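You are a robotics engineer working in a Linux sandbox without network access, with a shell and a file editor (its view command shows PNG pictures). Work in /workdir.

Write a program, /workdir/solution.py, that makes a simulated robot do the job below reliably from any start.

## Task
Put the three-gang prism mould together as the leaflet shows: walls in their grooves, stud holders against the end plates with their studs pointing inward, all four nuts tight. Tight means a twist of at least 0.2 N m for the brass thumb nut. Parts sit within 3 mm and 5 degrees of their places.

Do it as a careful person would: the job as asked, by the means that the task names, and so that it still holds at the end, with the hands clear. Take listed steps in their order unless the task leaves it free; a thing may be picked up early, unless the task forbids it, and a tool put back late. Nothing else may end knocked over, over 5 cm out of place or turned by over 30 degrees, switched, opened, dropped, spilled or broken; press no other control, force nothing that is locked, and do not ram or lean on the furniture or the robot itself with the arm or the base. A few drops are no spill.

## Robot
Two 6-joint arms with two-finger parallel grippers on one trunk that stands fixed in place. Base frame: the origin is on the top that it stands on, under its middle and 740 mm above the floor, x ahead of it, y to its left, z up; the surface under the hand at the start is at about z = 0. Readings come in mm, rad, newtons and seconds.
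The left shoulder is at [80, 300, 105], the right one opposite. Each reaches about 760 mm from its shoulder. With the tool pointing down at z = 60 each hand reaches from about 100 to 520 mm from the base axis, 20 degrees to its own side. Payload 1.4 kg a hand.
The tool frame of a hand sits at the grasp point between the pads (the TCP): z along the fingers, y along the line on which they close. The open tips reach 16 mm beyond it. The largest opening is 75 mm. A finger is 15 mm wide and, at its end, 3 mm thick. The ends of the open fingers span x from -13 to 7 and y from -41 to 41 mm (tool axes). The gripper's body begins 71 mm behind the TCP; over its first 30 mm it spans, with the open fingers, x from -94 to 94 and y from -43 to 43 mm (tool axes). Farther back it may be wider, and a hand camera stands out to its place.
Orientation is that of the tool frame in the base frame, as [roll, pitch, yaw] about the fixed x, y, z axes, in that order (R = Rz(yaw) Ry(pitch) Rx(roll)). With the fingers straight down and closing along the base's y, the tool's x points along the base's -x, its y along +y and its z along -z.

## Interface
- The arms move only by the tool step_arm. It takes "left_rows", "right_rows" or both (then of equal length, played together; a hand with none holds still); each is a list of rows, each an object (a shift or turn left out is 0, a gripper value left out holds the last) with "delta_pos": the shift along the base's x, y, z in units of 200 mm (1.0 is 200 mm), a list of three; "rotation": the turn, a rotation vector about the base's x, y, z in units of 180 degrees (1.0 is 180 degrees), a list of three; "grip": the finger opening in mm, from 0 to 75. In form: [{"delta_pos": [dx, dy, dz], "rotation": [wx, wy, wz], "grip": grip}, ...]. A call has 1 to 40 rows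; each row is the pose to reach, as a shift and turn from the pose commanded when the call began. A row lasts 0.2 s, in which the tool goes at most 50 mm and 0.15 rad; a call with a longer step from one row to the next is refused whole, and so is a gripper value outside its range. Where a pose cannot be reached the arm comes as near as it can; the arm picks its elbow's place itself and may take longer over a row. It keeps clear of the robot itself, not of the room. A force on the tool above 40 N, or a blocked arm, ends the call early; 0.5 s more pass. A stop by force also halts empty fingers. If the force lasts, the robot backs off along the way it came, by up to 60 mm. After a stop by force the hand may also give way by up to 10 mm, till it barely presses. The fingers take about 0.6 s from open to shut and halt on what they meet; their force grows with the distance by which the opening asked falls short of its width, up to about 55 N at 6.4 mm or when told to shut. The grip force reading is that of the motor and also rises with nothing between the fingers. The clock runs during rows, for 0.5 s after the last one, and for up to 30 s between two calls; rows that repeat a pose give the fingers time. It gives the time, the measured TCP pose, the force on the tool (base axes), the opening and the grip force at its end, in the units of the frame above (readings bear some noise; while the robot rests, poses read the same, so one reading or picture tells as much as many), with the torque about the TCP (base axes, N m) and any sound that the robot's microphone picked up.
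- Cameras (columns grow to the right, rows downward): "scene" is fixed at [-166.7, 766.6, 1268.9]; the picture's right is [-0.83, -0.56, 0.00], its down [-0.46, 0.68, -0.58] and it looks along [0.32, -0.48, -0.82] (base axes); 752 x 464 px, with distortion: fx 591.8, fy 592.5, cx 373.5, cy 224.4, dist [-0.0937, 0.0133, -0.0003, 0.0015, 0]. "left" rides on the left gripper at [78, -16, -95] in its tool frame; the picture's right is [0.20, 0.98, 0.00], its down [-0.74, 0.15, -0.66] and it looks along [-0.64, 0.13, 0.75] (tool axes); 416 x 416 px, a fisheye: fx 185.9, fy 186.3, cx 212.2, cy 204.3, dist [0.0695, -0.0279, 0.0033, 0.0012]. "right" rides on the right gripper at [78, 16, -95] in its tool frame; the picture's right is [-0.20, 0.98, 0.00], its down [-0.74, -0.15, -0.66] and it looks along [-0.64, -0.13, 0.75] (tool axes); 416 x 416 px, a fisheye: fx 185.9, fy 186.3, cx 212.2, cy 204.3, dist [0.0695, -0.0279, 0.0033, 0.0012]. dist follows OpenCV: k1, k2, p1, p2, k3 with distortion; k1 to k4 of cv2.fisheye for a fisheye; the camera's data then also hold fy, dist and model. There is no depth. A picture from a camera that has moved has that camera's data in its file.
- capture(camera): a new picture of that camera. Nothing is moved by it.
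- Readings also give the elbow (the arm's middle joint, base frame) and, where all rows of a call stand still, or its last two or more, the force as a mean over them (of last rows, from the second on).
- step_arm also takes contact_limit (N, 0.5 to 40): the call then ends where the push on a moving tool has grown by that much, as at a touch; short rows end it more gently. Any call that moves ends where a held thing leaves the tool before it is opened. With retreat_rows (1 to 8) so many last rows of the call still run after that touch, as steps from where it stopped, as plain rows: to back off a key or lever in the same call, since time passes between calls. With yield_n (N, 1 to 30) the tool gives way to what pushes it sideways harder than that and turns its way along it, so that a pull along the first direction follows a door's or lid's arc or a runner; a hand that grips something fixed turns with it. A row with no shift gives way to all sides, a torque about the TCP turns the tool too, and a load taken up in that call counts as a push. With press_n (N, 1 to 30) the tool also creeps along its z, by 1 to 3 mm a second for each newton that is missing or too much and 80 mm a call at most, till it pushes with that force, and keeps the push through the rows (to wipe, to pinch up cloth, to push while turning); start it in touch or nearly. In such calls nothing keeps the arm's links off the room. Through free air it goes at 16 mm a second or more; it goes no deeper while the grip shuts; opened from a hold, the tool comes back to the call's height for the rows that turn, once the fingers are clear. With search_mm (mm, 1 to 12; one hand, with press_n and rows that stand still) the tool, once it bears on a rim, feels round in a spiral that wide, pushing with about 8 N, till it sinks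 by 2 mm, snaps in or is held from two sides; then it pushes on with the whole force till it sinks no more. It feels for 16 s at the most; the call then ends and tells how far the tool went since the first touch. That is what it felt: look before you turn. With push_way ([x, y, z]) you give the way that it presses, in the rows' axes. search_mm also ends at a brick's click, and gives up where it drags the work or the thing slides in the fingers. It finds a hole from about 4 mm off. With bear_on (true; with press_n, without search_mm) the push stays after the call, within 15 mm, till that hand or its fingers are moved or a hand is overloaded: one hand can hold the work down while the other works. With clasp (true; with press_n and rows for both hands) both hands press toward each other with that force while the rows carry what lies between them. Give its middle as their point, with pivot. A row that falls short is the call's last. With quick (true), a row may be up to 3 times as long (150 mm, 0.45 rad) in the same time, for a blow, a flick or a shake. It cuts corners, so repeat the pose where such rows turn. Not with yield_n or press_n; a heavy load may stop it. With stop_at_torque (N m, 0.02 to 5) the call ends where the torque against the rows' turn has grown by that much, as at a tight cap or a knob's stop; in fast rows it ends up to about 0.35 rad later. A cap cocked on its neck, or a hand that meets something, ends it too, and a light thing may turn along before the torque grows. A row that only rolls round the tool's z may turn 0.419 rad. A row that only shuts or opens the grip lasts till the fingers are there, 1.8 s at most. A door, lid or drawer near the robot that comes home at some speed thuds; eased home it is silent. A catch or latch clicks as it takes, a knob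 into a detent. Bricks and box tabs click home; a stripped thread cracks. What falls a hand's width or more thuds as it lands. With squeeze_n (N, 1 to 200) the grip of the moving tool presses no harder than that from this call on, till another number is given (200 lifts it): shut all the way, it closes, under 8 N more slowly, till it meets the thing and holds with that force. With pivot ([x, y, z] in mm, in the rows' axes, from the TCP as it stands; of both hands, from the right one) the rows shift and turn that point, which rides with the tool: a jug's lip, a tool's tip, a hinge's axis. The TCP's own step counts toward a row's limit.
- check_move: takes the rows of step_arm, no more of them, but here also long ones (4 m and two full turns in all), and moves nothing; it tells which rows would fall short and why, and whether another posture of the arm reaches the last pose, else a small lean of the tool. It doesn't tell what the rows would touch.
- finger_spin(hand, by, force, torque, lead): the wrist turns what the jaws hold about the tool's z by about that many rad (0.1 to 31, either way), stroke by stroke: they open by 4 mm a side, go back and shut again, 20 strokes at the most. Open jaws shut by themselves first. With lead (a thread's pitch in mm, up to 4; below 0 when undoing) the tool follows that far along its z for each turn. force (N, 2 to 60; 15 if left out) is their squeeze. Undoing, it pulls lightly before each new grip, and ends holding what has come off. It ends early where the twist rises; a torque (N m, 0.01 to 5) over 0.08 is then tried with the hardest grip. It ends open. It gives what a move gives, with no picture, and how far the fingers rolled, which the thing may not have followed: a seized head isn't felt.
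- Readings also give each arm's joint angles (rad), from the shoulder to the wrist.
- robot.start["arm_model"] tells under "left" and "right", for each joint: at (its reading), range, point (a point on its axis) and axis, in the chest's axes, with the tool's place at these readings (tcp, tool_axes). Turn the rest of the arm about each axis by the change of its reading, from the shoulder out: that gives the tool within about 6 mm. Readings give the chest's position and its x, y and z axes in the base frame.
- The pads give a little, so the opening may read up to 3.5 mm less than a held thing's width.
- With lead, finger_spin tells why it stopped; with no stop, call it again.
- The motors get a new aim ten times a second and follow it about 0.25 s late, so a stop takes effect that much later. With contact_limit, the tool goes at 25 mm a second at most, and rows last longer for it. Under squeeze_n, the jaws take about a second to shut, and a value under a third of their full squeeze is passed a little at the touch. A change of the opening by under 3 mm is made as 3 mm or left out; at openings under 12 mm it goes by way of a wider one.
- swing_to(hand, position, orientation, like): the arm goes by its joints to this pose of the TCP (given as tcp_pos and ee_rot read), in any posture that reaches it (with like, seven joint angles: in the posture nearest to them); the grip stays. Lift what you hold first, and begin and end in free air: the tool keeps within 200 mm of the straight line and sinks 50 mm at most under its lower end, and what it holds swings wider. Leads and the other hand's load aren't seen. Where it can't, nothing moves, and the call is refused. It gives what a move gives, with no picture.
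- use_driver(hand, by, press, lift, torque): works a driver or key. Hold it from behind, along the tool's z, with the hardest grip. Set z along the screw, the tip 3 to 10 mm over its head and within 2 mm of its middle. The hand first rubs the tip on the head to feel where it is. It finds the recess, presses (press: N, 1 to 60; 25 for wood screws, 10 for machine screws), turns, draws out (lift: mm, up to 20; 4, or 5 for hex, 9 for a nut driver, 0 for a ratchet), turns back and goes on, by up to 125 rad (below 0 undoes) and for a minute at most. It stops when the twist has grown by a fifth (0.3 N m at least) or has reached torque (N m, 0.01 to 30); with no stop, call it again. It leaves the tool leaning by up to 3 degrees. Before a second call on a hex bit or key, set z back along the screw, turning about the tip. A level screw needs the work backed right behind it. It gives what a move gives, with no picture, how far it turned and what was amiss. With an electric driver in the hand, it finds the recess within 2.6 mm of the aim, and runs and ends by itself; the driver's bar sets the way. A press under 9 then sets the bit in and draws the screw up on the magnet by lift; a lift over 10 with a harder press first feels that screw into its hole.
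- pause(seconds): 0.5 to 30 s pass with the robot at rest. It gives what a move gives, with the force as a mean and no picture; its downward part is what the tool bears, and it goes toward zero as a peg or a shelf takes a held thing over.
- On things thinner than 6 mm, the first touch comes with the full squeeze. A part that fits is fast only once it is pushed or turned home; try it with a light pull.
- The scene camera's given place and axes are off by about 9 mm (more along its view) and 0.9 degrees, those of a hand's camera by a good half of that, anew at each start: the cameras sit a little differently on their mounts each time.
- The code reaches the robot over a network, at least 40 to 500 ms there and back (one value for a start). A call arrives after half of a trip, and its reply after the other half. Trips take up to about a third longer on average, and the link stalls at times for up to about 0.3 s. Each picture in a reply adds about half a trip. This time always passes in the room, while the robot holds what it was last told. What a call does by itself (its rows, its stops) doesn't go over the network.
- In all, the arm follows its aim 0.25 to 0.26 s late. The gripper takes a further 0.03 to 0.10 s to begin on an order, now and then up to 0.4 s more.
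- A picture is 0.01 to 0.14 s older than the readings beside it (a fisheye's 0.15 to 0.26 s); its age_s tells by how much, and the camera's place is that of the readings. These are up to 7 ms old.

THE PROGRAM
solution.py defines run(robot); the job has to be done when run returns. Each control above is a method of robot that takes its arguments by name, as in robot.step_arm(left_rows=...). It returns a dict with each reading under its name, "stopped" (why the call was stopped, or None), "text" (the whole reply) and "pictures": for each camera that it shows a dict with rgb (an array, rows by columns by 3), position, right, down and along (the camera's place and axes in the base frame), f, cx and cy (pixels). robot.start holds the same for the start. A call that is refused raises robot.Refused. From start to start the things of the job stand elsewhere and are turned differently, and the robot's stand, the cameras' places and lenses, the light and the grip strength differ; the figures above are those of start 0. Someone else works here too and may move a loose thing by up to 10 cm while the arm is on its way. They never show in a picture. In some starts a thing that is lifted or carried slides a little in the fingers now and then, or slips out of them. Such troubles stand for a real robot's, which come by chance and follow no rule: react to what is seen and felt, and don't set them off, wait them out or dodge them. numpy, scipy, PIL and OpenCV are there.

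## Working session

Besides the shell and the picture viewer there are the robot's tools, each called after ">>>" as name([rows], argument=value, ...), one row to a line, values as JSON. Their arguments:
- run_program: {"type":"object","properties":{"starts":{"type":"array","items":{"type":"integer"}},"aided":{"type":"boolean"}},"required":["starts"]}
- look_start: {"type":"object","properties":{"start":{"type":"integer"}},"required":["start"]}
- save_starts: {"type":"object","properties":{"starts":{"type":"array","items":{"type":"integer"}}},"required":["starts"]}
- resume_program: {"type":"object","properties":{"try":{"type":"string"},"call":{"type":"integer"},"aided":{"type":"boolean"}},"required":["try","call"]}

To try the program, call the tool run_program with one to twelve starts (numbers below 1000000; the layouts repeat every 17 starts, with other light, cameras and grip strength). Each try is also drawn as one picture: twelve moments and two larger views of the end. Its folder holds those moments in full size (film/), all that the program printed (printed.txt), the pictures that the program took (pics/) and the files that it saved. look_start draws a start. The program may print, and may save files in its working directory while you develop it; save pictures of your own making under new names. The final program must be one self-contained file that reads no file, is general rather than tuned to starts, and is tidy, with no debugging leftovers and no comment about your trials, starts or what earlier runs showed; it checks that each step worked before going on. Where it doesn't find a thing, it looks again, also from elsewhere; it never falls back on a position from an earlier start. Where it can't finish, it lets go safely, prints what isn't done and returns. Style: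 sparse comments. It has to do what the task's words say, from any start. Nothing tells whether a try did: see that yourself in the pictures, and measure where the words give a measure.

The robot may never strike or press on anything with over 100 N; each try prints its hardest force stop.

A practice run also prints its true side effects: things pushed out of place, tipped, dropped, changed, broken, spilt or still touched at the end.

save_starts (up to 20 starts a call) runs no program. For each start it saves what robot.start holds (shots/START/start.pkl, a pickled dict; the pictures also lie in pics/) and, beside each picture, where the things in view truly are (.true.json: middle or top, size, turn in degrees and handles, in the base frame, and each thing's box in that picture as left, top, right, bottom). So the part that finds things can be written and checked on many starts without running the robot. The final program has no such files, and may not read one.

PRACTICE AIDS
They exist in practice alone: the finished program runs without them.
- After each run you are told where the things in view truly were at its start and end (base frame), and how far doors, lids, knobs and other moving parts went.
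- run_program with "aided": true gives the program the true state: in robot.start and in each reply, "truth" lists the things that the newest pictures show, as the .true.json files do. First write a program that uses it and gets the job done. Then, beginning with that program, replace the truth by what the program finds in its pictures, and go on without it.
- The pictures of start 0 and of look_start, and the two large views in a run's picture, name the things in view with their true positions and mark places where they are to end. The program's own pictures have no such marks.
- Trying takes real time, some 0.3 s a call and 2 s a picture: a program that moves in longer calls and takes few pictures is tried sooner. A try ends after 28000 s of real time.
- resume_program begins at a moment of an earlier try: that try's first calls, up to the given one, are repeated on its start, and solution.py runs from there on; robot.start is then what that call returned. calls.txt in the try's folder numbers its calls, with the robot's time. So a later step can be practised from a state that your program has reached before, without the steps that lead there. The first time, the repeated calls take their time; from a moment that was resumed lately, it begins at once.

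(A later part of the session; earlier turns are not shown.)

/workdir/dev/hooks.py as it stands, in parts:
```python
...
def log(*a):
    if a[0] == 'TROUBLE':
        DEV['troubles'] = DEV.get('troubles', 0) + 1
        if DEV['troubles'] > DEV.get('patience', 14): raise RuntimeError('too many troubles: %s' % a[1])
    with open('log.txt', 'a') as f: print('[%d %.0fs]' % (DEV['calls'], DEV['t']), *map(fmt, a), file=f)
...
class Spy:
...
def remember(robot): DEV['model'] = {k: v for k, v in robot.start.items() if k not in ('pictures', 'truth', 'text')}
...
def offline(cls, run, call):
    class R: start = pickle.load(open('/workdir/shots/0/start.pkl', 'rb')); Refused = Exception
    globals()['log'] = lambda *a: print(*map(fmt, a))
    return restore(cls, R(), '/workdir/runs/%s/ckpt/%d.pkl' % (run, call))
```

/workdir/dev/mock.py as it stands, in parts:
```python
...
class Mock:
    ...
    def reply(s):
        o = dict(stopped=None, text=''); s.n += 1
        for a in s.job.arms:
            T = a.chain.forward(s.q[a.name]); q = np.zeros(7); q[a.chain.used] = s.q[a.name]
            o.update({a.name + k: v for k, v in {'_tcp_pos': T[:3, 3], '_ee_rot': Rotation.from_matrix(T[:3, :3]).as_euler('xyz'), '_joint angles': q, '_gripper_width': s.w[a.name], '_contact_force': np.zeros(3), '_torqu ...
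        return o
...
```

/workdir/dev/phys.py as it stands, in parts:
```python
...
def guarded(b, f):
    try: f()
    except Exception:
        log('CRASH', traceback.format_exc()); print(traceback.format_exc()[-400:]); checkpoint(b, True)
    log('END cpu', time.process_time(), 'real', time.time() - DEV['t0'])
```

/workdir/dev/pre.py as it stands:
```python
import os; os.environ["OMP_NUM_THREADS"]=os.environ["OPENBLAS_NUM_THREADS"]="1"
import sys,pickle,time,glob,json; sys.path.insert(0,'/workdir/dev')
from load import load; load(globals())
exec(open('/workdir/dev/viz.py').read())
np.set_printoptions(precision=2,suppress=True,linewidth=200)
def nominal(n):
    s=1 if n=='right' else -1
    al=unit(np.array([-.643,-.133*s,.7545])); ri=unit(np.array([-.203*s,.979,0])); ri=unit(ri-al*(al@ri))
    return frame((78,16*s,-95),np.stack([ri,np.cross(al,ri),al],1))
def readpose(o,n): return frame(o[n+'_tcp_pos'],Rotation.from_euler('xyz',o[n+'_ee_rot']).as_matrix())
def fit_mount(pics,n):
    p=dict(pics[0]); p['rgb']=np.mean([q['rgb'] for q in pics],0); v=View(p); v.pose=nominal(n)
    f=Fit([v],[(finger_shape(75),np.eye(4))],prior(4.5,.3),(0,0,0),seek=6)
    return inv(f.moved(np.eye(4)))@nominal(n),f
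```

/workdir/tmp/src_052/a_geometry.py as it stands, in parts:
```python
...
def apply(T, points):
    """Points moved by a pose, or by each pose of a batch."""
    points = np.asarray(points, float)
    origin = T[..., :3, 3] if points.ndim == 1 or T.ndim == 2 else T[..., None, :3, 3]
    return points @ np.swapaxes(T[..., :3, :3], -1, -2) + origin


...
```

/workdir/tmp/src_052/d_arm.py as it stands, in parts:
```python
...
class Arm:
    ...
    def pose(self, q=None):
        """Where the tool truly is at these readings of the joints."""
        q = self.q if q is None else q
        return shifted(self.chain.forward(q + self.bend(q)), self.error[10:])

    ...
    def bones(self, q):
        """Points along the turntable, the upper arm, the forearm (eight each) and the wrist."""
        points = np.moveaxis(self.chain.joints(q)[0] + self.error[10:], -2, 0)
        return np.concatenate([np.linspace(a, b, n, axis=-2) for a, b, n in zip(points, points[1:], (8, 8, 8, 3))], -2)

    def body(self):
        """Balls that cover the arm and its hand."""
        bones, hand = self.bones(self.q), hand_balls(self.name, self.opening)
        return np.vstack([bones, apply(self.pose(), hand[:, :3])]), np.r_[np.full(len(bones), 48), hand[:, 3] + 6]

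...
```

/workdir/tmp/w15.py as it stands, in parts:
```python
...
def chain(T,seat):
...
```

```bash
cd /workdir; cat dev/phys.py | head -60; cat > tmp/blk.py <<'E'
exec(open('/workdir/dev/phys.py').read())
b = offline(Job, 'runs/053_start88', 78)
a = b.arms[1]
print(a.q, a.aim, a.pose().round(2))
print('top', b.top)
print('leaflet', b.leaflet.pose.round(2))
print('fix', b.fixtures[1])
print(a.bones(a.q).round())
print(a.reply['text'])
c, r = a.body()
print(c.min(0), c.max(0))
P = apply(inv(b.fixtures[1][1]), c)
i = np.argmax(P[:,1]+r); print(P[i], r[i])
E
python3 tmp/blk.py
```

```text
exec(open('/workdir/dev/pre.py').read())
exec(open('/workdir/dev/hooks.py').read())
import traceback
def guarded(b, f):
    try: f()
    except Exception:
        log('CRASH', traceback.format_exc()); print(traceback.format_exc()[-400:]); checkpoint(b, True)
    log('END cpu', time.process_time(), 'real', time.time() - DEV['t0'])Traceback (most recent call last):
  File "/workdir/tmp/blk.py", line 2, in <module>
    b = offline(Job, 'runs/053_start88', 78)
  File "<string>", line 89, in offline
  File "<string>", line 61, in restore
FileNotFoundError: [Errno 2] No such file or directory: '/workdir/runs/runs/053_start88/ckpt/78.pkl'
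```

View /workdir/runs/053_start88/film/11_195s.png

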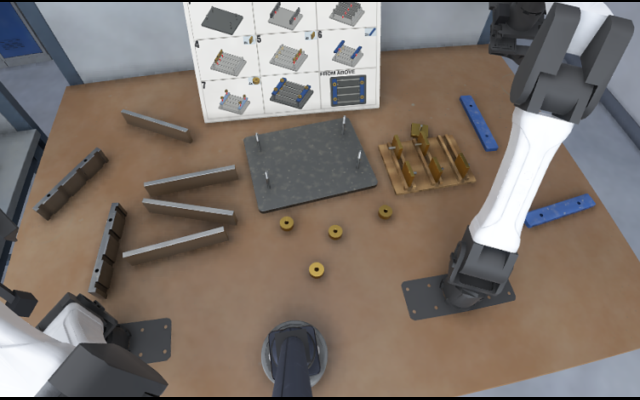

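```bash
cd /workdir; sed -i "s#'runs/053_start88'#'053_start88'#" tmp/blk.py; python3 tmp/blk.py; sed -n 1,30p runs/053_start88/log.txt; ls shots | head -30; ls shots/3 2>/dev/null
```

```text
[-0.44  0.71  0.77  1.32  1.59 -1.8 ] [-0.44  0.71  0.77  1.32  1.59 -1.8 ] [[  -0.3    -0.88    0.36  524.1 ]
 [  -0.95    0.25   -0.18 -571.38]
 [   0.07   -0.4    -0.91  170.89]
 [   0.      0.      0.      1.  ]]
top (array([[  0.  ,   1.  ,   0.  , 321.81],
       [ -1.  ,   0.  ,   0.  , -55.58],
       [  0.  ,   0.  ,   1.  ,   0.  ],
       [  0.  ,   0.  ,   0.  ,   1.  ]]), array([[-588, -396],
       [ 624,  370]]))
leaflet [[ -0.02   0.49  -0.87 621.77]
 [ -1.    -0.01   0.01 -60.26]
 [ -0.     0.87   0.49 136.24]
 [  0.     0.     0.     1.  ]]
fix (array([[[-900.,   85.,    0.],
        [ 900.,  300.,  900.]]]), array([[ -0.02,   1.  ,   0.  , 621.77],
       [ -1.  ,  -0.02,   0.  , -60.26],
       [  0.  ,   0.  ,   1.  ,   0.  ],
       [  0.  ,   0.  ,   0.  ,   1.  ]]))
[[  59. -301.   66.]
 [  62. -303.   72.]
 [  65. -304.   78.]
 [  67. -305.   84.]
 [  70. -306.   89.]
 [  72. -307.   95.]
 [  75. -309.  101.]
 [  78. -310.  107.]
 [  78. -310.  107.]
 [ 100. -320.  136.]
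 [ 122. -331.  164.]
 [ 144. -341.  193.]
 [ 167. -352.  221.]
 [ 189. -362.  250.]
 [ 211. -373.  279.]
 [ 233. -383.  307.]
 [ 233. -383.  307.]
 [ 264. -397.  319.]
 [ 295. -412.  330.]
 [ 326. -426.  342.]
 [ 357. -441.  353.]
 [ 388. -455.  365.]
 [ 419. -470.  376.]
 [ 450. -484.  388.]
 [ 450. -484.  388.]
 [ 478. -498.  360.]
 [ 506. -511.  331.]]
t: 0.0
left_tcp_pos: [398.3, 295.0, 113.8]
left_ee_rot: [-3.134, -0.011, -3.142]
left_contact_force: [0.3, -0.2, -0.2]
left_torque: [-0.03, -0.01, 0.04]
left_gripper_width: 75.0
left_grasp_force: 0.0
left_joint angles: [0.01, 0.442, 0.0, 1.328, 1.382, 1.564, 0.01]
left_elbow: [192.7, 299.3, 343.9]
right_tcp_pos: [397.6, -295.5, 119.3]
right_ee_rot: [3.134, -0.03, 3.14]
right_contact_force: [-0.2, 0.0, -0.4]
right_torque: [0.01, -0.01, 0.02]
right_gripper_width: 75.0
right_grasp_force: 0.1
right_joint angles: [0.009, 0.459, 0.0, 1.286, 1.426, 1.564, 0.01]
right_elbow: [196.9, -299.0, 341.9]
chest position: [0.2, 0.0, 105.1]
chest axes: [[1.0, 0.0, 0.0], [0.0, 1.0, 0.0], [0.0, 0.0, 1.0]]
[  59.39 -624.94   66.11] [ 578.78 -301.36  388.04]
[456.91 -35.88 236.15] 6.0
[0 0s] route left 2 6.95 0
[1 3s] TEXT head pan, tilt: [-0.169, 1.007]
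[2 3s] mount left [ 1.98  3.08 -5.52] 0.97
[2 3s] route left 2 6.95 0
[3 6s] TEXT head pan, tilt: [-0.169, 1.007]
[3 6s] route right 2 6.95 0
[4 9s] TEXT head pan, tilt: [-0.169, 1.007]
[5 9s] mount right [ 14.69  -2.56 -13.4 ] 0.96
[5 9s] route right 2 6.95 0
[6 12s] TEXT head pan, tilt: [-0.169, 1.007]
[6 12s] route left 2 5.94 0
[7 16s] TEXT head pan, tilt: [-0.169, 1.007]
[7 16s] route right 2 6.06 0
[8 20s] TEXT head pan, tilt: [-0.169, 1.007]
[10 20s] route left 2 12.00 0
[11 27s] TEXT head pan, tilt: [-0.169, 1.007]
[11 27s] route right 2 12.00 0
[12 30s] TEXT head pan, tilt: [-0.169, 1.007]
[14 30s] base [(0.82, 400.0, -66.0, 98), (0.63, 396.0, -95.0, -84), (0.81, 402.0, -60.0, -82)]
[14 30s] adjust [0.7]
[14 30s] adjust [0.7 1.2]
[14 30s] adjust [0.4 1.2 0.6]
[14 30s] leaflet [(0.88, 621.0, -65.0, 136.0), (0.79, 629.0, -67.0, 132.0), (0.75, 632.0, -67.0, 135.0), (0.46, 779.0, -85.0, 127.0), (0.35, 510.0, -51.0, 128.0), (0.32, 723.0, -199.0, 142.0), (0.3, 739.0, -40.0, 137.0), (0.28, 523.0, 157.0, 132.0)]
[14 30s] route right 2 12.00 0
[15 39s] TEXT head pan, tilt: [-0.169, 1.007]
[15 39s] route left 2 12.00 0
[16 42s] TEXT head pan, tilt: [-0.169, 1.007]
[17 42s] adjust [0.7 1.2 0.8 0.3]
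[17 42s] route left 2 10.43 0
[18 46s] TEXT head pan, tilt: [-0.169, 1.007]
0
1
10
11
12
13
14
15
16
2
3
4
5
6
7
8
9
pics
start.pkl
```

```bash
cd /workdir; ls runs/053_start88/pics | tail -8; ls runs/053_start88/dbg | tail -8; tail -32 runs/053_start88/log.txt | head -16; cat >> tmp/blk.py <<'E'
print(a.chain.range)
print(b.views[-1].pose.round(2))
import glob, json
for f in sorted(glob.glob('runs/053_start88/pics/*right.json'))[-3:]:
    print(f, open(f).read()[:600])
E
python3 tmp/blk.py | tail -18; cat dev/hooks.py | head -120
```

```text
092_left.json
092_left.png
096_right.json
096_right.png
098_right.json
098_right.png
101_right.json
101_right.png
0069_survey.jpg
0069_survey.pkl
0072_survey.jpg
0072_survey.pkl
0074_survey.jpg
0074_survey.pkl
0076_survey.jpg
0076_survey.pkl
  File "<string>", line 5, in guarded
  File "solution.py", line 5, in <lambda>
    guarded(b, lambda: nut_test(b))
                       ~~~~~~~~^^^
  File "<string>", line 2, in nut_test
  File "/workdir/src/h_job.py", line 359, in prepare
    self.survey(self.views[:])
    ~~~~~~~~~~~^^^^^^^^^^^^^^^
  File "/workdir/src/fa_survey.py", line 295, in survey
    if not self.explore(self.table(), views, 3.5):
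           ~~~~~~~~~~~~^^^^^^^^^^^^^^^^^^^^^^^^^^
  File "/workdir/src/fa_survey.py", line 163, in explore
    if gain > least and self.visit(arm, [posture]) is not None:
                        ~~~~~~~~~~^^^^^^^^^^^^^^^^
  File "/workdir/src/f_bench.py", line 142, in visit
    self.travel(arm, posture)
right_elbow: [196.9, -299.0, 341.9]
chest position: [0.2, 0.0, 105.1]
chest axes: [[1.0, 0.0, 0.0], [0.0, 1.0, 0.0], [0.0, 0.0, 1.0]]
[  59.39 -624.94   66.11] [ 578.78 -301.36  388.04]
[456.91 -35.88 236.15] 6.0
[[-2.58  3.02]
 [-1.54  2.06]
 [ 0.03  3.05]
 [-1.54  1.54]
 [ 0.03  3.11]
 [-2.06  2.06]]
[[  0.56   0.04   0.83 209.78]
 [  0.47  -0.83  -0.28 -79.25]
 [  0.68   0.55  -0.48 183.88]
 [  0.     0.     0.     1.  ]]
runs/053_start88/pics/096_right.json {"position": [224.7, -324.9, 288.3], "right": [0.8808, -0.3071, 0.3603], "down": [-0.464, -0.4083, 0.7862], "along": [-0.0944, -0.8597, -0.502], "f": 185.9, "cx": 212.2, "cy": 204.3, "fy": 186.3, "dist": [0.0695, -0.0279, 0.0033, 0.0012], "model": "fisheye", "age_s": 0.216}
runs/053_start88/pics/098_right.json {"position": [73.7, 129.5, 239.0], "right": [0.4232, 0.8446, 0.3281], "down": [0.8224, -0.51, 0.2519], "along": [0.38, 0.1633, -0.9105], "f": 185.9, "cx": 212.2, "cy": 204.3, "fy": 186.3, "dist": [0.0695, -0.0279, 0.0033, 0.0012], "model": "fisheye", "age_s": 0.213}
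runs/053_start88/pics/101_right.json {"position": [-65.9, -344.8, 269.3], "right": [0.2018, 0.783, -0.5884], "down": [0.7573, 0.2562, 0.6007], "along": [0.6211, -0.5669, -0.5412], "f": 185.9, "cx": 212.2, "cy": 204.3, "fy": 186.3, "dist": [0.0695, -0.0279, 0.0033, 0.0012], "model": "fisheye", "age_s": 0.229}
# development hooks: logging, annotated pictures, checkpoints
import os, pickle, time, re
cv2.setNumThreads(1)
np.set_printoptions(precision=2, suppress=True, linewidth=200, legacy='1.25')
DEV = dict(calls=0, t=0.0, n=0, t0=time.time(), trace=[])
def fmt(a): return '%.2f' % a if isinstance(a, (float, np.floating)) else str(a)
def log(*a):
    if a[0] == 'TROUBLE':
        DEV['troubles'] = DEV.get('troubles', 0) + 1
        if DEV['troubles'] > DEV.get('patience', 14): raise RuntimeError('too many troubles: %s' % a[1])
    with open('log.txt', 'a') as f: print('[%d %.0fs]' % (DEV['calls'], DEV['t']), *map(fmt, a), file=f)
def pack(view):
    d = {k: v for k, v in vars(view).items() if k not in ('image', 'fields', 'rgb', 'mask', 'clear', 'cache', 'open', 'colours', 'ridges', 'tints')}
    d['rgb'] = cv2.imencode('.png', view.rgb)[1]; d['mask'] = cv2.imencode('.png', view.mask)[1]; d['clear'] = cv2.imencode('.png', view.clear)[1]; d['open'] = cv2.imencode('.png', view.open)[1]; return d
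def unpack(d):
    v = View.__new__(View); vars(v).update(d); v.rgb = cv2.imdecode(d['rgb'], 1); v.mask = cv2.imdecode(d['mask'], 0); v.clear = cv2.imdecode(d.get('clear', d['mask']), 0); v.hand = d.get('hand', []); v.open = cv2.imdecode(d.get('open', d['mask']), 0)
    return v
def show(tag, view, *fits, parts=(), **extra):
    os.makedirs('dbg', exist_ok=True); DEV['n'] += 1
    name = 'dbg/%04d_%s' % (DEV['calls'], tag.replace(' ', '_'))
    while os.path.exists(name + '.jpg'): name += '+'
    im = up(view.rgb, 2)
    for f in fits:
        for k, e in enumerate(f.edges):
            if e.view is view: draw_fit(im, f, 2, k)
    draw_parts(im, view, list(parts), 2)
    label(im, name[4:] + ' ' + ' '.join('%.2f/%d' % (f.support, f.seen) for f in fits))
    cv2.imwrite(name + '.jpg', im, [cv2.IMWRITE_JPEG_QUALITY, 88])
    pickle.dump(dict(view=pack(view), fits=[dict(f.args, nudge=f.nudge) for f in fits], **extra), open(name + '.pkl', 'wb'))
_fit_init = Fit.__init__
def _init(self, views, parts, spread, pivot, others=(), **kw):
    _fit_init(self, views, parts, spread, pivot, others, **kw)
    name = lambda s: next((k for k, v in SHAPES.items() if v is s), None)
    self.args = dict(parts=[(name(s), T) for s, T in parts], spread=spread, pivot=pivot, others=[(name(s), T) for s, T in others], kw=kw)
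Fit.__init__ = _init
class Spy:
    def __init__(s, robot): s._r = robot; s.start = robot.start; s.Refused = robot.Refused
    def __getattr__(s, k):
        f = getattr(s._r, k)
        def call(**kw):
            o = f(**kw); DEV['calls'] += 1; DEV['t'] = o.get('t', DEV['t'])
            if o.get('truth'): DEV['truth'] = o['truth']
            if o.get('stopped'): log('STOPPED', o['stopped'])
            extra = [l for l in o.get('text', '').split('\n') if l and not re.match(r'(t:|left_|right_|chest |left joints|right joints|truth|picture|\[image)', l)]
            if extra and k != 'capture': log('TEXT', ' | '.join(extra)[:600])
            return o
        return call
def checkpoint(job, views=False):
    r = job.robot; job.robot = None
    for a in job.arms: a.robot = None
    import copy
    state = dict(calls=DEV['calls'], arms=[{k: v for k, v in vars(a).items() if k not in ('chain', 'part', 'reply', 'view')} for a in job.arms],
                 holds=[job.parts.index(a.part) if a.part else None for a in job.arms],
                 parts=[{k: v for k, v in vars(p).items() if k != 'shape'} for p in job.parts],
                 model=DEV['model'], views=[pack(v) for v in job.views] if views else [], rest={k: v for k, v in vars(job).items() if k not in ('robot', 'arms', 'parts', 'base', 'leaflet', 'sightings', 'views')})
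    os.makedirs('ckpt', exist_ok=True); pickle.dump(state, open('ckpt/%d.pkl' % DEV['calls'], 'wb'))
    job.robot = r
    for a in job.arms: a.robot = r
    log('CHECKPOINT', DEV['calls'])
def restore(cls, robot, path):
    st = pickle.load(open(path, 'rb')); robot.start = dict(robot.start, **st['model']); DEV['model'] = st['model']
    job = cls(robot); DEV['calls'] = st['calls']; job.unseen = []; vars(job).update(st['rest']); job.views = [unpack(d) for d in st.get('views', [])]
    for d in st['parts']:
        p = Part(d['kind'], d['pose']); vars(p).update(d); job.parts.append(p)
    job.base = [p for p in job.parts if p.kind == 'base'][0]; job.leaflet = [p for p in job.parts if p.kind == 'leaflet'][0]
    for a, d, h in zip(job.arms, st['arms'], st['holds']):
        vars(a).update(d); a.robot = robot; a.view = View(pickle.load(open('/workdir/shots/0/start.pkl', 'rb'))['pictures'][a.name], np.eye(4)); mask_hand(a.view, a.mount, 75); a.part = None if h is None else job.parts[h]; a.fence[2:] = job.fixtures[1:]
    for p in job.parts:
        if hasattr(p, 'tight'): p.fast = p.tight or p.kind == 'holder' and p.seat is not None; del p.tight
    return job
def remember(robot): DEV['model'] = {k: v for k, v in robot.start.items() if k not in ('pictures', 'truth', 'text')}
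def truth_world(job, things):
    for k, T, t in truth_parts(things):
        if k == 'base' and T[1, 0] < 0: T = T @ frame(turn=Z * np.pi)
        job.parts.append(Part(k, T))
    job.base = [p for p in job.parts if p.kind == 'base'][0]
    job.parts.append(Part('leaflet', job.base.pose @ frame((0, -125, 0), Z * np.pi) @ frame(turn=X * 60 * DEG) @ frame((0, 150, 0))))

def resume(cls, robot, run, call):
    b = restore(cls, Spy(robot), '/workdir/runs/%s/ckpt/%d.pkl' % (run, call))
    for a in b.arms: a.note(robot.start)
    return b
def refit(path, k=0, **kw):
    d = pickle.load(open(path, 'rb')); v = unpack(d['view']); f = d['fits'][k]; S = lambda l: [(SHAPES[n], T) for n, T in l]
    return v, Fit([v], S(f['parts']), f['spread'], f['pivot'], S(f['others']), **dict(f['kw'], **kw)), d
def offline(cls, run, call):
    class R: start = pickle.load(open('/workdir/shots/0/start.pkl', 'rb')); Refused = Exception
    globals()['log'] = lambda *a: print(*map(fmt, a))
    return restore(cls, R(), '/workdir/runs/%s/ckpt/%d.pkl' % (run, call))
```

```bash
cd /workdir; ls runs/053_start88/pics | head -5; python3 - <<'E'
import cv2, numpy as np, glob
fs = sorted(glob.glob('runs/053_start88/pics/*scene.png')); print(fs)
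a = cv2.imread('shots/3/pics/' + [f for f in __import__('os').listdir('shots/3/pics') if f.endswith('scene.png')][0])
b = cv2.imread('runs/053_start88/pics/101_right.png'); c = cv2.imread('runs/053_start88/pics/096_right.png')
im = np.zeros((464, 752+832, 3), np.uint8); im[:, :752] = a; im[:416, 752:1168] = b; im[:416, 1168:] = c
cv2.imwrite('tmp/blk.png', im)
E
```

```text
000_left.json
000_left.png
000_right.json
000_right.png
000_scene.json
['runs/053_start88/pics/000_scene.png']
```

View /workdir/tmp/blk.png

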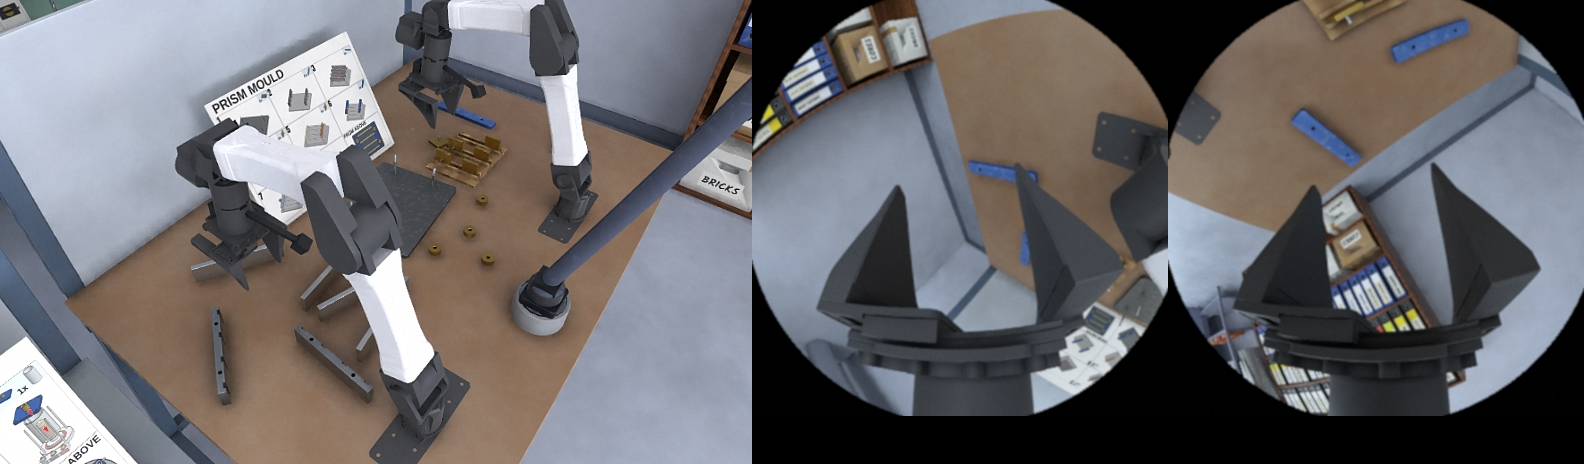

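```bash
cd /workdir; cat solution.py; cp solution.py tmp/nut_wrapper.py; cat > solution.py <<'E'
exec(open('/workdir/dev/phys.py').read())
def run(robot):
    remember(robot)
    b = Job(Spy(robot))
    _play = Arm.play
    def play(self, aims, grip=None, **o):
        before = self.aim.copy()
        try: return _play(self, aims, grip, **o)
        except Trouble:
            log('AIMS', before, '\n', np.atleast_2d(aims), '\n', self.q, self.reply['text'])
            raise
    _call = Arm.call
    def call(self, control, **kw):
        _call(self, control, **kw)
        if self.reply['stopped']: log('REPLY', self.reply['text'], kw)
    Arm.play, Arm.call = play, call
    guarded(b, b.prepare)
E
```

```text
exec(open('/workdir/dev/phys.py').read())
exec(open('/workdir/dev/nuttest.py').read())
def run(robot):
    remember(robot); b = Job(Spy(robot))
    guarded(b, lambda: nut_test(b))
```

>>> run_program(starts=[88], aided=true)

```text
start 88: the program ran to its end; ended at 217 s after 87 calls; force stops 0; side effects: none; picture: runs/054_start88/film.png
truly, at the start (base frame, mm): studded base plate middle [385.0, -78.0, 34.0], turned -84.0 degrees; grooved end plate middle [397.0, 420.0, 20.0], turned 52.0 degrees; grooved end plate middle [231.0, 317.0, 20.0], turned 84.0 degrees; mould wall middle [217.0, 189.0, 20.0], turned -82.0 degrees; mould wall middle [288.0, 167.0, 20.0], turned -108.0 degrees; mould wall middle [361.0, 164.0, 20.0], turned -85.0 degrees; mould wall middle [531.0, 253.0, 20.0], turned -120.0 degrees; brass stud holder middle [304.0, -280.0, 28.0], turned -88.0 degrees; brass stud holder middle [306.0, -340.0, 28.0], turned -88.0 degrees; brass stud holder middle [307.0, -400.0, 28.0], turned -88.0 degrees; brass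 stud holder middle [376.0, -263.0, 28.0], turned 92.0 degrees; brass stud holder middle [377.0, -323.0, 28.0], turned 92.0 degrees; brass stud holder middle [435.0, -348.0, 12.0], turned 160.0 degrees; blue clamp bar middle [443.0, -501.0, 5.0], turned -92.0 degrees; blue clamp bar middle [182.0, -573.0, 5.0], turned 7.0 degrees; brass thumb nut middle [137.0, -57.0, 8.0], turned -148.0 degrees
truly, at the end (base frame, mm): studded base plate middle [385.0, -78.0, 34.0], turned -84.0 degrees; grooved end plate middle [397.0, 420.0, 20.0], turned 52.0 degrees; grooved end plate middle [231.0, 317.0, 20.0], turned 84.0 degrees; mould wall middle [217.0, 189.0, 20.0], turned -82.0 degrees; mould wall middle [288.0, 167.0, 20.0], turned -108.0 degrees; mould wall middle [361.0, 164.0, 20.0], turned -85.0 degrees; mould wall middle [531.0, 253.0, 20.0], turned -120.0 degrees; brass stud holder middle [304.0, -280.0, 28.0], turned -88.0 degrees; brass stud holder middle [306.0, -340.0, 28.0], turned -88.0 degrees; brass stud holder middle [376.0, -263.0, 28.0], turned 92.0 degrees; brass stud holder middle [377.0, -323.0, 28.0], turned 92.0 degrees; brass stud holder middle [435.0, -348.0, 12.0], turned 160.0 degrees; blue clamp bar middle [443.0, -501.0, 5.0], turned -92.0 degrees; blue clamp bar middle [182.0, -573.0, 5.0], turned 7.0 degrees; brass thumb nut middle [137.0, -57.0, 8.0], turned -148.0 degrees; brass thumb nut middle [238.0, -16.0, 8.0], turned 89.0 degrees
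```

```bash
cd /workdir; grep -n -E "STOPPED|REPLY|AIMS" runs/054_start88/log.txt | cut -c1-300; diff <(grep -v TEXT runs/053_start88/log.txt | head -130) <(grep -v TEXT runs/054_start88/log.txt | head -130) | head -30; grep -l "was blocked" runs/*/log.txt; grep -h "was blocked" runs/*/log.txt | grep STOPPED | wc -l
```

```text
2c2
< [2 3s] mount left [ 1.98  3.08 -5.52] 0.97
---
> [2 3s] mount left [ 2.    3.07 -5.46] 0.96
5c5
< [5 9s] mount right [ 14.69  -2.56 -13.4 ] 0.96
---
> [5 9s] mount right [ 14.7   -2.56 -13.41] 0.95
7,8c7,8
< [6 12s] route left 2 5.94 0
< [7 16s] route right 2 6.06 0
---
> [6 12s] route left 2 6.58 0
> [7 16s] route right 2 4.98 0
11c11
< [14 30s] base [(0.82, 400.0, -66.0, 98), (0.63, 396.0, -95.0, -84), (0.81, 402.0, -60.0, -82)]
---
> [14 30s] base [(0.79, 397.0, -68.0, -83), (0.63, 396.0, -94.0, 96), (0.56, 377.0, -48.0, -80)]
13,15c13,15
< [14 30s] adjust [0.7 1.2]
< [14 30s] adjust [0.4 1.2 0.6]
< [14 30s] leaflet [(0.88, 621.0, -65.0, 136.0), (0.79, 629.0, -67.0, 132.0), (0.75, 632.0, -67.0, 135.0), (0.46, 779.0, -85.0, 127.0), (0.35, 510.0, -51.0, 128.0), (0.32, 723.0, -199.0, 142.0), (0.3, 739.0, -40.0, 137.0), (0.28, 523.0, 157.0, 132.0)]
---
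> [14 30s] adjust [0.7 1.1]
> [14 30s] adjust [5.7 1.2 7.5]
> [14 30s] leaflet [(0.8, 614.0, -66.0, 131.0), (0.75, 612.0, -65.0, 132.0), (0.43, 738.0, -82.0, 139.0), (0.37, 491.0, -47.0, 130.0), (0.32, 527.0, -41.0, 130.0), (0.23, 603.0, 6.0, 130.0), (0.21, 552.0, -55.0, 131.0), (0.19, 586.0, 87.0, 136.0), (0.19, 660.0, 84.0, 130.0)]
17,123c17,130
< [15 39s] route left 2 12.00 0
< [17 42s] adjust [0.7 1.2 0.8 0.3]
< [17 42s] route left 2 10.43 0
runs/026_start18/log.txt
runs/027_start18/log.txt
runs/053_start88/log.txt
3
```

```bash
cd /workdir; cat > solution.py <<'E'
def run(robot):
    print(robot.start['text'])
    print(robot.start.get('stopped'))
E
```

```text
(no output)
```

>>> resume_program(try="053_start88", call=77)

```text
start 88: the program ran to its end; ended at 194 s after 0 calls; force stops 0; side effects: none; picture: runs/055_start88/film.png
truly, at the start (base frame, mm): studded base plate middle [385.0, -78.0, 34.0], turned -84.0 degrees; grooved end plate middle [397.0, 420.0, 20.0], turned 52.0 degrees; grooved end plate middle [231.0, 317.0, 20.0], turned 84.0 degrees; mould wall middle [217.0, 189.0, 20.0], turned -82.0 degrees; mould wall middle [288.0, 167.0, 20.0], turned -108.0 degrees; mould wall middle [361.0, 164.0, 20.0], turned -85.0 degrees; mould wall middle [531.0, 253.0, 20.0], turned -120.0 degrees; brass stud holder middle [304.0, -280.0, 28.0], turned -88.0 degrees; brass stud holder middle [306.0, -340.0, 28.0], turned -88.0 degrees; brass stud holder middle [307.0, -400.0, 28.0], turned -88.0 degrees; brass stud holder middle [376.0, -263.0, 28.0], turned 92.0 degrees; brass stud holder middle [377.0, -323.0, 28.0], turned 92.0 degrees; brass stud holder middle [435.0, -348.0, 12.0], turned 160.0 degrees; blue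 clamp bar middle [443.0, -501.0, 5.0], turned -92.0 degrees; blue clamp bar middle [182.0, -573.0, 5.0], turned 7.0 degrees; brass thumb nut middle [137.0, -57.0, 8.0], turned -148.0 degrees
truly, at the end (base frame, mm): studded base plate middle [385.0, -78.0, 34.0], turned -84.0 degrees; grooved end plate middle [397.0, 420.0, 20.0], turned 52.0 degrees; grooved end plate middle [231.0, 317.0, 20.0], turned 84.0 degrees; mould wall middle [217.0, 189.0, 20.0], turned -82.0 degrees; mould wall middle [288.0, 167.0, 20.0], turned -108.0 degrees; mould wall middle [361.0, 164.0, 20.0], turned -85.0 degrees; mould wall middle [531.0, 253.0, 20.0], turned -120.0 degrees; brass stud holder middle [304.0, -280.0, 28.0], turned -88.0 degrees; brass stud holder middle [306.0, -340.0, 28.0], turned -88.0 degrees; brass stud holder middle [307.0, -400.0, 28.0], turned -88.0 degrees; brass stud holder middle [376.0, -263.0, 28.0], turned 92.0 degrees; brass stud holder middle [377.0, -323.0, 28.0], turned 92.0 degrees; brass stud holder middle [435.0, -348.0, 12.0], turned 160.0 degrees; blue clamp bar middle [443.0, -501.0, 5.0], turned -92.0 degrees; blue clamp bar middle [182.0, -573.0, 5.0], turned 7.0 degrees; brass thumb nut middle [137.0, -57.0, 8.0], turned -148.0 degrees
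t: 194.0
left_tcp_pos: [161.9, 390.1, 177.9]
left_ee_rot: [3.124, 0.548, -2.439]
left_contact_force: [0.1, -0.3, 0.2]
left_torque: [-0.02, 0.0, -0.01]
left_gripper_width: 75.0
left_grasp_force: 0.0
left_joint angles: [-0.703, -0.82, 0.0, 2.131, 1.281, 1.587, 0.0]
left_elbow: [-71.9, 188.0, 284.8]
right_tcp_pos: [510.3, -565.7, 163.8]
right_ee_rot: [-2.815, -0.096, -1.801]
right_contact_force: [-2.4, -0.3, -1.1]
right_torque: [0.01, -0.07, 0.1]
right_gripper_width: 75.0
right_grasp_force: 0.0
right_joint angles: [-0.445, 0.712, 0.0, 0.77, 1.321, 1.592, -1.805]
right_elbow: [234.0, -383.1, 304.9]
right joints allow a turn about the tool's z of: [0.349, -0.175]
chest position: [-0.1, -0.1, 105.1]
chest axes: [[1.0, 0.0, 0.0], [0.0, 1.0, 0.0], [0.0, 0.0, 1.0]]
head pan, tilt: [-0.169, 1.007]
stops so far: 1
stopped in row 20 (right hand): the arm was blocked; the commanded pose is now the measured one
stopped in row 20 (right hand): the arm was blocked; the commanded pose is now the measured one
```

```bash
cd /workdir; sed -n 200,372p src/fa_survey.py; sed -n 255,423p src/h_job.py; sed -n 135,177p src/cc_hunt.py
```

```text
        points = (part_balls(kind, 0)[:, :3] - middle_of(kind)) @ R.T
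        floors = np.zeros(len(points)) if kind == "rack" else self.floor(middle[:2] + points[:, :2])
        heights = np.r_[np.unique(floors) - points[:, 2].min(), (floors - points[:, 2]).max()]
        middle[2] = heights[np.argmin(np.abs(heights - middle[2]))]
        return frame(middle, R) @ frame(-middle_of(kind))

    def weigh(self, kind, T, views, others, lean=1.0):
        """How well the views bear out a part near this pose, how much of it they show, and its pose."""
        shape, centre = SHAPES[kind], apply(T, middle_of(kind))
        spread = prior((5, 5, 3.5), (lean, lean, max(lean, 250 / np.ptp(shape.boxes[..., 0]))))
        rows = []
        for view in views:
            fit = Fit([view], [(shape, T)], spread, centre, others, seek=2)
            pose = fit.moved(T)
            merit = fit.merit * ramp(share(view, COLOURS[kind], tinted(kind, pose), others), 0.1, 0.6)
            if kind == "holder":
                stud = apply(pose, np.linspace((0, 8, 19.5), (0, 16, 19.5), 6))
                merit *= ramp(share(view, "steel", stud, others + [(BARE_HOLDER, pose)], 0.3), -0.6, 0.4)
            if fit.seen > 10:
                rows.append((merit, fit.seen, fit.nudge))
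        if not rows:
            return 0.0, 0.0, T
        merit, seen, nudges = map(np.array, zip(*rows))
        nudge = np.average(nudges, 0, seen * np.maximum(merit, 0.01) ** 3)
        result = merit @ seen / seen.sum(), seen.sum(), nudged(frame(centre), nudge) @ frame(-centre) @ T
        if lean > 1 and result[0] > 0.4:
            level = self.rested(kind, result[2], 50)
            if np.linalg.norm(gap(level, result[2])[3:]) > 6 * DEG:
                return max(result, self.weigh(kind, level, views, others), key=lambda entry: entry[0])
        return result

    def overlaps(self, kind, T):
        things = [(p.shape.boxes, p.pose) for p in self.parts if p.kind not in ("rack", "base") or kind == "rack"]
        core = np.c_[middle_of(kind) + 0.6 * (part_balls(kind, 0)[:, :3] - middle_of(kind)), part_balls(kind, 0)[:, 3]]
        return room_for(core, T[None], things + self.fixtures[:1], False)[0] < -1

    def missing(self, *kinds):
        return sum(COUNTS[kind] - sum(p.kind == kind for p in self.parts) for kind in kinds or KINDS)

    def candidates(self, views, kinds, loose):
        """Unlike poses, the likeliest first, in which these views may show the missing parts."""
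        pool, kept = [], []
        for view, kind in product(views, [kind for kind in kinds if self.missing(kind)]):
            hunt, fresh = Hunt(view, kind, (lambda _: 0) if kind == "rack" else self.floor, self.rng), self.fresh(view, kind, loose)
            found = hunt.run(fresh, 3, (6, 0.1, 0.25), 5000) if loose else hunt.run(fresh)
            pool += [(score, kind, T) for score, T in found if score > 0.35]
        for _, kind, T in sorted(pool, key=lambda entry: -entry[0]):
            marks = np.r_[apply(T, middle_of(kind)), 30 * np.abs(T[:3, :2]).ravel()]
            if not any(k == kind and np.abs(marks - m).max() < 5 for k, m in kept):
                kept.append((kind, marks))
                if self.missing(kind) and not self.overlaps(kind, T):
                    yield kind, T

    def find_rack(self, views):
        results = [self.weigh(kind, T, self.best_views(kind, T, views), self.scenery())
                   for kind, T in islice(self.candidates(views, ["rack"], False), 8)]
        merit, _, T = max(results, key=lambda entry: entry[0], default=(0, 0, None))
        log("rack", sorted(round(r[0], 2) for r in results))  # dbg
        if merit > 0.3:
            self.parts.append(Part("rack", self.rested("rack", T)))

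    def detect(self, views, loose=False, fresh=0):
        """Adds the missing parts that these views, or the last so many, show, the plainest first; loose ones may lie in any way."""
        doubtful = []
        for kind, T in islice(self.candidates(views[-fresh:], KINDS, loose), 20 if fresh else 80):
            shown, lean = self.best_views(kind, T, views), 4.0 if loose or kind == "holder" else 1.0
            results = [self.weigh(k, pose, shown, self.scenery(), lean) + (k,) for k, pose in rivals(kind, T)]
            merit, seen, T, kind = max(results, key=lambda entry: entry[0])
            merit = merit * ramp(seen, 15, 25 if kind in ("nut", "holder") else 70) - 0.2 * (apply(T, middle_of(kind))[2] > PLATE + HEIGHT)
            if merit > 0.7:
                self.admit(kind, T)
            elif merit > 0.55 and all(np.linalg.norm(T[:3, 3] - place) > 30 for place in self.ghosts):
                doubtful.append((min(merit, self.weigh(kind, self.rested(kind, T), shown, self.scenery(), lean)[0]), kind, T))
            log("weighed", kind, [round(r[0], 2) for r in results], seen, T[:3, 3].round(), round(yaw_of(T) / DEG), T[2, :3]) if merit > 0.55 else 0  # dbg
        for merit, kind, T in sorted(doubtful, key=lambda entry: -entry[0]):
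            if merit > 0.55:
                self.admit(kind, T)

    def admit(self, kind, T):
        """Adds a part at the resting pose near this one, if it can be there."""
        pose = self.rested(kind, T)
        middle = apply(pose, middle_of(kind))
        beside = room_for(part_balls(kind, 0), pose[None], [(self.leaflet.shape.boxes, self.leaflet.pose)], False)[0]
        on_plate = (np.abs(apply(inv(self.base.pose), middle)[:2]) < (145, 120)).all()
        expected = COLOURS[kind] != "steel" or not on_plate or any(np.linalg.norm(hint - middle) < 150 for hint in self.hints)
        possible = self.on_bench(middle, 12) and beside > 3 and abs(pose[2, 3] - T[2, 3]) < 12
        if expected and possible and self.missing(kind) and not self.overlaps(kind, pose):
            self.parts.append(Part(kind, pose))
            log("found", kind, pose[:3, 3].round())  # dbg

    def survey(self, views):
        """Looks all over the bench for the rack and the parts."""
        self.unseen = [slab(50)]
        for _ in range(20):
            self.find_edges(self.views + views)
            if not self.explore(self.table(), views, 3.5):
                break
        if self.missing("rack"):
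            self.find_rack(views)
        self.detect(views)
        self.detect(views, True)
        self.search()

    def search(self):
        """Looks for missing parts, first where they were last known to be."""
        table = self.table()
        areas = [table[np.linalg.norm((table - hint)[:, :2], axis=1) < radius] for radius in (90, 180) for hint in self.hints]
        self.unseen, taken = [slab(80)], []
        for points in areas + [table]:
            views = []
            while self.missing() and len(points) and len(views) < 20 and self.explore(points, views, 0.006 * len(points) + 0.7):
                taken.append(views[-1])
                if self.missing("rack") and self.missing("holder"):
                    self.find_rack(taken)
                self.detect(taken, fresh=1)
                self.detect(taken, True, fresh=1)
        self.unseen, self.hints = [], []

    def examine(self, nut):
        """Finds by close looks from three sides which way up a nut lies."""
        centre, views, sights = apply(nut.pose, NUT_BODY), [], [Z]
        for arm in sorted(self.arms, key=lambda arm: np.linalg.norm(centre - arm.chain.point[0])):
            while len(views) < 3:
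                postures, tools = self.viewpoints(arm, centre, (145, 195), 4000)
                eyes = (tools @ arm.mount)[:, :3, 3]
                cover = np.mean([hidden(eyes, point, self.scenery(nut)) for point in centre + 9 * np.vstack([X, Y, -X, -Y])], 0)
                rays = unit(eyes - centre)
                order = np.argsort((rays @ np.array(sights).T).max(1) + cover + 2 * np.maximum(0.7 - rays[:, 2], 0))
                taken = self.visit(arm, postures[order])
                if taken is None:
                    break
                views.append(self.look(arm))
                sights.append(rays[order[taken]])
                show("examine", views[-1], centre=centre)  # dbg
        turns = np.array([rot(Z * yaw) @ rot(X * tilt) for tilt in np.linspace(0, np.pi, 21)
                          for yaw in np.linspace(0, 2 * np.pi, 1 + int(40 * np.sin(tilt)), endpoint=False)])
        scores = sum((nut_likeness(view, centre, turns) for view in views), np.zeros(len(turns)))
        T = frame(centre, turns[scores.argmax()]) @ frame(-NUT_BODY)
        merit, _, T = self.weigh("nut", self.rested("nut", T, 14), views, self.scenery(nut))
        log("EXAMINED", scores.max() / 3, [round(scores[k].max() / 3, 3) for k in (turns[:, 2, 2] > 0.7, abs(turns[:, 2, 2]) < 0.2, turns[:, 2, 2] < -0.7)], turns[scores.argmax()][:, 2], merit, apply(T, NUT_BODY), T[:3, 2], np.array(sights)[1:, 2])  # dbg
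        nut.pose, nut.doubtful = self.rested("nut", T), False
        if merit < 0.35:
            self.lose(nut)

    def lose(self, part):
        log("LOST", part.kind, part.pose[:3, 3])  # dbg
        self.parts.remove(part)
        self.hints.append(part.pose[:3, 3])
        if not part.handled:
            self.ghosts.append(part.pose[:3, 3])

    def review(self, view, place, target=None):
        """Brings the loose things round a place up to date from a view; False if one is gone or is not as it was taken to be."""
        same = True
        loose = [p for p in self.parts if p.kind in COUNTS and p.seat is None and all(p is not arm.part for arm in self.arms)]
        for part in sorted(loose, key=lambda p: (p is target, p.kind != "rack")):
            away = clearance(place[None, None], np.zeros(1) + 150, [(part.shape.boxes, part.pose)], False)[0] + 150
            shown = self.shown(view, apply(part.pose, corners_of(part.kind) * (0.9, 0.9, 1)), part).mean()
            if part is not target and (away > 160 or shown < 0.35):
                continue
            lean = 4.0 if part.kind == "holder" else 1.0 if abs(part.pose[2, 2]) > 0.999 else 3.0
            looks = [(k, T) for k, T in rivals(part.kind, part.pose) if k == part.kind][:2 if part is target else 1]
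            results = [self.weigh(k, T, [view], self.scenery(part), lean) for k, T in looks]
            flipped = len(results) > 1 and results[1][0] > results[0][0] + 0.06
            merit, _, T = results[int(flipped)]
            show("review " + part.kind, view, parts=[(part.shape, T)]) if part is target and merit < 0.6 else 0  # dbg
            log("review", part.kind, part is target, shown, [round(r[0], 2) for r in results], results[0][1], gap(part.pose, T)[:3])  # dbg
            if merit > (0.35 if part.kind == "rack" else 0.45) and (away < 100 or part is target):
                part.pose, same = self.rested(part.kind, T), same and not flipped
            elif part is target or merit < 0.15 and shown > 0.6 and part.kind != "rack":
                self.lose(part)
                same = False
        return same
        K = KINDS[part.kind]
        goal = inv(self.base.pose) @ goal if final else goal
        self.pick(arm, part, K.grasps[g], K.widths[g])
        if arm.part and final:
            self.place(arm, goal, K.grasps[g])
        elif arm.part:
            self.set_down(arm, goal)

    def advance(self, kind, seat, down=False):
        """Makes one move towards filling a seat."""
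        part = self.occupant(kind, seat)
        if part:
            return self.tighten(part, down) if kind == "nut" else self.set_up(part)
        seat = seat @ LOOSE_HOLDER if kind == "holder" else seat
        for attempt in range(3):
            if attempt:
                self.parts, self.ghosts = [p for p in self.parts if p.kind not in KINDS or p.seat is not None], []
                self.survey([])
            for nut in [p for p in self.parts if p.kind == kind and p.doubtful]:
                self.examine(nut)
            if self.hints:
                return self.search()
            if any(self.sunk(p) for p in self.parts if p.kind == kind):
                self.audit()
            move = self.plan(kind, seat)
            tow = not move and self.plan_tow(kind)
            if move or tow:
                break
        else:
            raise Stuck("there is no %s in sight that can be brought to its place" % KINDS[kind].name)
        if tow:
            self.tow(*tow)
        else:
            self.carry(*move)
        if self.hints:
            self.search()

    def rise(self, arm):
        """Lifts a hand out of wherever it is, and leaves behind a part that is held fast there."""
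        if arm.part and arm.width < 3:
            arm.part.pose = arm.pose() @ arm.held
            self.lose(arm.part)
            arm.take(None, None)
        if not arm.part and arm.opening < arm.width - 3:
            arm.grip(arm.width + 10)
        if arm.part:
            part, start = arm.part, arm.pose()
            T = inv(self.base.pose) @ start @ arm.held
            seat = min(seats(part.kind), key=lambda seat: np.linalg.norm((seat - T)[:3, 3]))
            if part.kind == "nut" and np.linalg.norm((seat - T)[:2, 3]) < 8 and T[2, 3] < STUD_TOP + 3:
                self.let_go(arm, self.base.pose @ seat, seat, 16)
            else:
                self.lift(arm, 15, 30)
                if arm.pose()[2, 3] < start[2, 3] + 4:
                    self.reach(arm, start, tries=1)
                    self.let_go(arm, start @ arm.held)
                    self.lose(part)
        low = apply(arm.pose(), self.balls(arm)[:, :3])[:, 2].min()
        self.lift(arm, max((85 if self.floor(arm.pose()[None, :2, 3])[0] >= PLATE else 55) - low, 5), 50)

    def put_away(self, arm):
        """Stands down what a hand holds."""
        rests, grasp = np.concatenate([[np.eye(4)], *STAGES[arm.part.kind]]), inv(arm.held)
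        unders = np.maximum(2 - room_for(hand_balls(arm.name, arm.width + 10), rests @ grasp, []), 0)
        rest, under = rests[np.argmin(unders)], unders.min()
        spot = self.best_spot(arm.part, rest, [(0, arm, shifted(grasp, under * rest[2, :3]), arm.width + 10)])[1]
        if spot is None:
            raise Trouble("there is no place to put the %s down" % KINDS[arm.part.kind].name)
        self.set_down(arm, spot)

    def clear_hands(self):
        """Gets both hands clear and empty, with a look at the mould if one of them was near it."""
        for arm in [arm for arm in self.arms if not arm.parked]:
            near = np.linalg.norm((arm.pose() - self.base.pose)[:2, 3]) < 200
            self.rise(arm)
            if near and self.upset:
                self.upset = False
                self.audit()
            if arm.part:
                self.put_away(arm)

    def persist(self, step, done, tries):
        """Repeats a step until it is done, getting clear after each trouble."""
        trouble, self.setbacks = Trouble("a step does not come to an end"), 0
        for _ in range(tries):
            if done():
                return
            try:
                if self.upset and self.top:
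                    self.clear_hands()
                    if self.hints:
                        self.search()
                self.upset = False
                step()
            except Trouble as caught:
                trouble, self.upset, self.setbacks = caught, True, self.setbacks + 1
                log("TROUBLE", caught)  # dbg
            checkpoint(self) if self.top else 0  # dbg
        if not done():
            raise Stuck(trouble)

    def prepare(self):
        self.fold_up()
        self.get_bearings()
        self.survey(self.views[:])
        for part in self.parts:
            part.doubtful &= part.pose[2, 2] < 0.99

    def fill(self, kind):
        for seat in seats(kind):
            self.persist(lambda: self.advance(kind, seat), lambda: self.filled(kind, seat), 16)

    def check_holders(self):
        """Looks the holders over and sets them right, until all are seen in their places."""
        for _ in range(4):
            looks = []
            self.persist(lambda: looks.append(self.audit()), lambda: looks, 3)
            if all(self.filled("holder", seat) for seat in seats("holder")):
                return
            self.fill("holder")

    def assemble(self):
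        for kind in KINDS:
            self.fill(kind)
            if kind in ("holder", "bar"):
                self.check_holders()
        # Drawing down one end of a bar may ease the nut at its other end.
        for seat in seats("nut")[::2]:
            self.occupant("nut", seat).fast = False
            self.persist(lambda: self.advance("nut", seat, True), lambda: self.filled("nut", seat), 6)
        self.check_holders()

    def withdraw(self):
        """Leaves both hands empty and clear of the work."""
        for _ in range(3):
            try:
                if self.top:
                    self.clear_hands()
                for arm in sorted(self.arms, key=lambda arm: arm.parked):
                    self.park(arm)
                return
            except Trouble:
                continue
        for arm in self.arms:
            if arm.part:
                for _ in range(2):
                    arm.press([arm.aim] * 30, 3)
                self.let_go(arm, arm.pose() @ arm.held)

    def work(self):
        try:
            self.persist(self.prepare, lambda: self.top and not self.unseen, 3)
            self.assemble()
        except Stuck as reason:
            print("The mould is not finished: %s." % reason)
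            for kind in KINDS:
                count = sum(not self.filled(kind, seat) for seat in seats(kind))
                if count:
                    print("Not in place%s: %d x %s" % (" and tight" * (kind == "nut"), count, KINDS[kind].name))
        else:
            print("The mould is put together and its four nuts are tight.")
        try:
            self.withdraw()
        except Trouble as trouble:
            print("The hands are not clear: %s." % trouble)


def run(robot):
    Job(robot).work()
        states[:, [2, 4, 5]] = rng.normal(size=(count, 3)) * wobble
        states[:, 5] += rng.choice(RESTS[self.kind][:rests], count) * DEG
        rays, eye = view.rays(np.c_[u, v]) @ view.pose[:3, :3].T, view.pose[:3, 3]
        under = lambda z: (eye + rays * ((z - eye[2]) / np.minimum(rays[:, 2], -0.01))[:, None])[:, :2]
        states[:, :2] = under(20)
        height = tinted(self.kind, self.poses(states))[np.arange(count), rng.integers(0, 24, count), 2]
        states[:, :2] = under(height if self.size < 100 else apply(self.poses(states), self.middle)[:, 2])
        if self.kind == "leaflet":
            states[:, 3] = np.arctan2(states[:, 1], states[:, 0]) - np.pi / 2 + rng.normal(0, 0.3, count)
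        ahead, aside = (220, 330) if self.kind == "base" else (420, 400) if self.kind == "leaflet" else (600, 800)
        return states[(rays[:, 2] < -0.1) & (np.abs(states[:, 0] - 360) < ahead) & (np.abs(states[:, 1]) < aside)]

    def best(self, states, scores, count, apart):
        """The best states, no two of them alike."""
        order = np.argsort(-scores)[:12 * count]
        marks = apply(self.poses(states[order]), [self.middle, self.middle + self.size * X, self.middle + self.size * Z / 3])
        free, kept = np.ones(len(order), bool), []
        while free.any() and len(kept) < count:
            i = np.argmax(free)
            kept.append(order[i])
            free &= np.linalg.norm(marks - marks[i], axis=-1).max(1) > apart
        return states[kept], scores[kept]

    def run(self, fresh, rests=1, wobble=(0, 0, 0), count=2500):
        """Likely poses with their scores, in the first so many rests, give or take a wobble in lift, pitch and roll."""
        states = self.seeds(count, fresh, rests, wobble)
        if not len(states):
            return []
        pixel = np.median(np.linalg.norm(np.c_[states[:, :2], 0 * states[:, 0]] - self.view.pose[:3, 3], axis=1)) / self.view.focal[0]
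        blurs = [b for b in (8.0, 4.0) if b * pixel < self.size / 6] + [2.5, 2.5, 1.5, 1.5, 1.2]
        girth = np.ptp(self.corners[:, 1:], axis=0).max() / 2
        free = np.r_[1, 1, wobble[0] / 10, 1.5 / self.size, np.sign(wobble[1:]) / (self.size, girth)]
        scores = self.score(states, blurs[0])
        for blur, keep in zip(blurs, np.geomspace(50, 14, len(blurs)).astype(int)):
            states, _ = self.best(states, scores, keep, 0.5 * self.size)
            steps = self.rng.normal(size=(len(states), 20, 6)) * free * blur * pixel * np.linspace(0, 1.3, 20)[:, None]
            slide = self.rng.normal(size=steps.shape[:2]) * np.linspace(0, 0.03 * blur * self.size, 20)
            steps[..., :2] += slide[..., None] * np.c_[np.cos(states[:, 3]), np.sin(states[:, 3])][:, None]
            tries = states[:, None] + steps
            scores = self.score(tries.reshape(-1, 6), blur).reshape(len(states), -1)
            states, scores = tries[np.arange(len(states)), scores.argmax(1)], scores.max(1)
        states, scores = self.best(states, scores, 12, 0.25 * self.size)
        return list(zip(scores, self.poses(states)))
```

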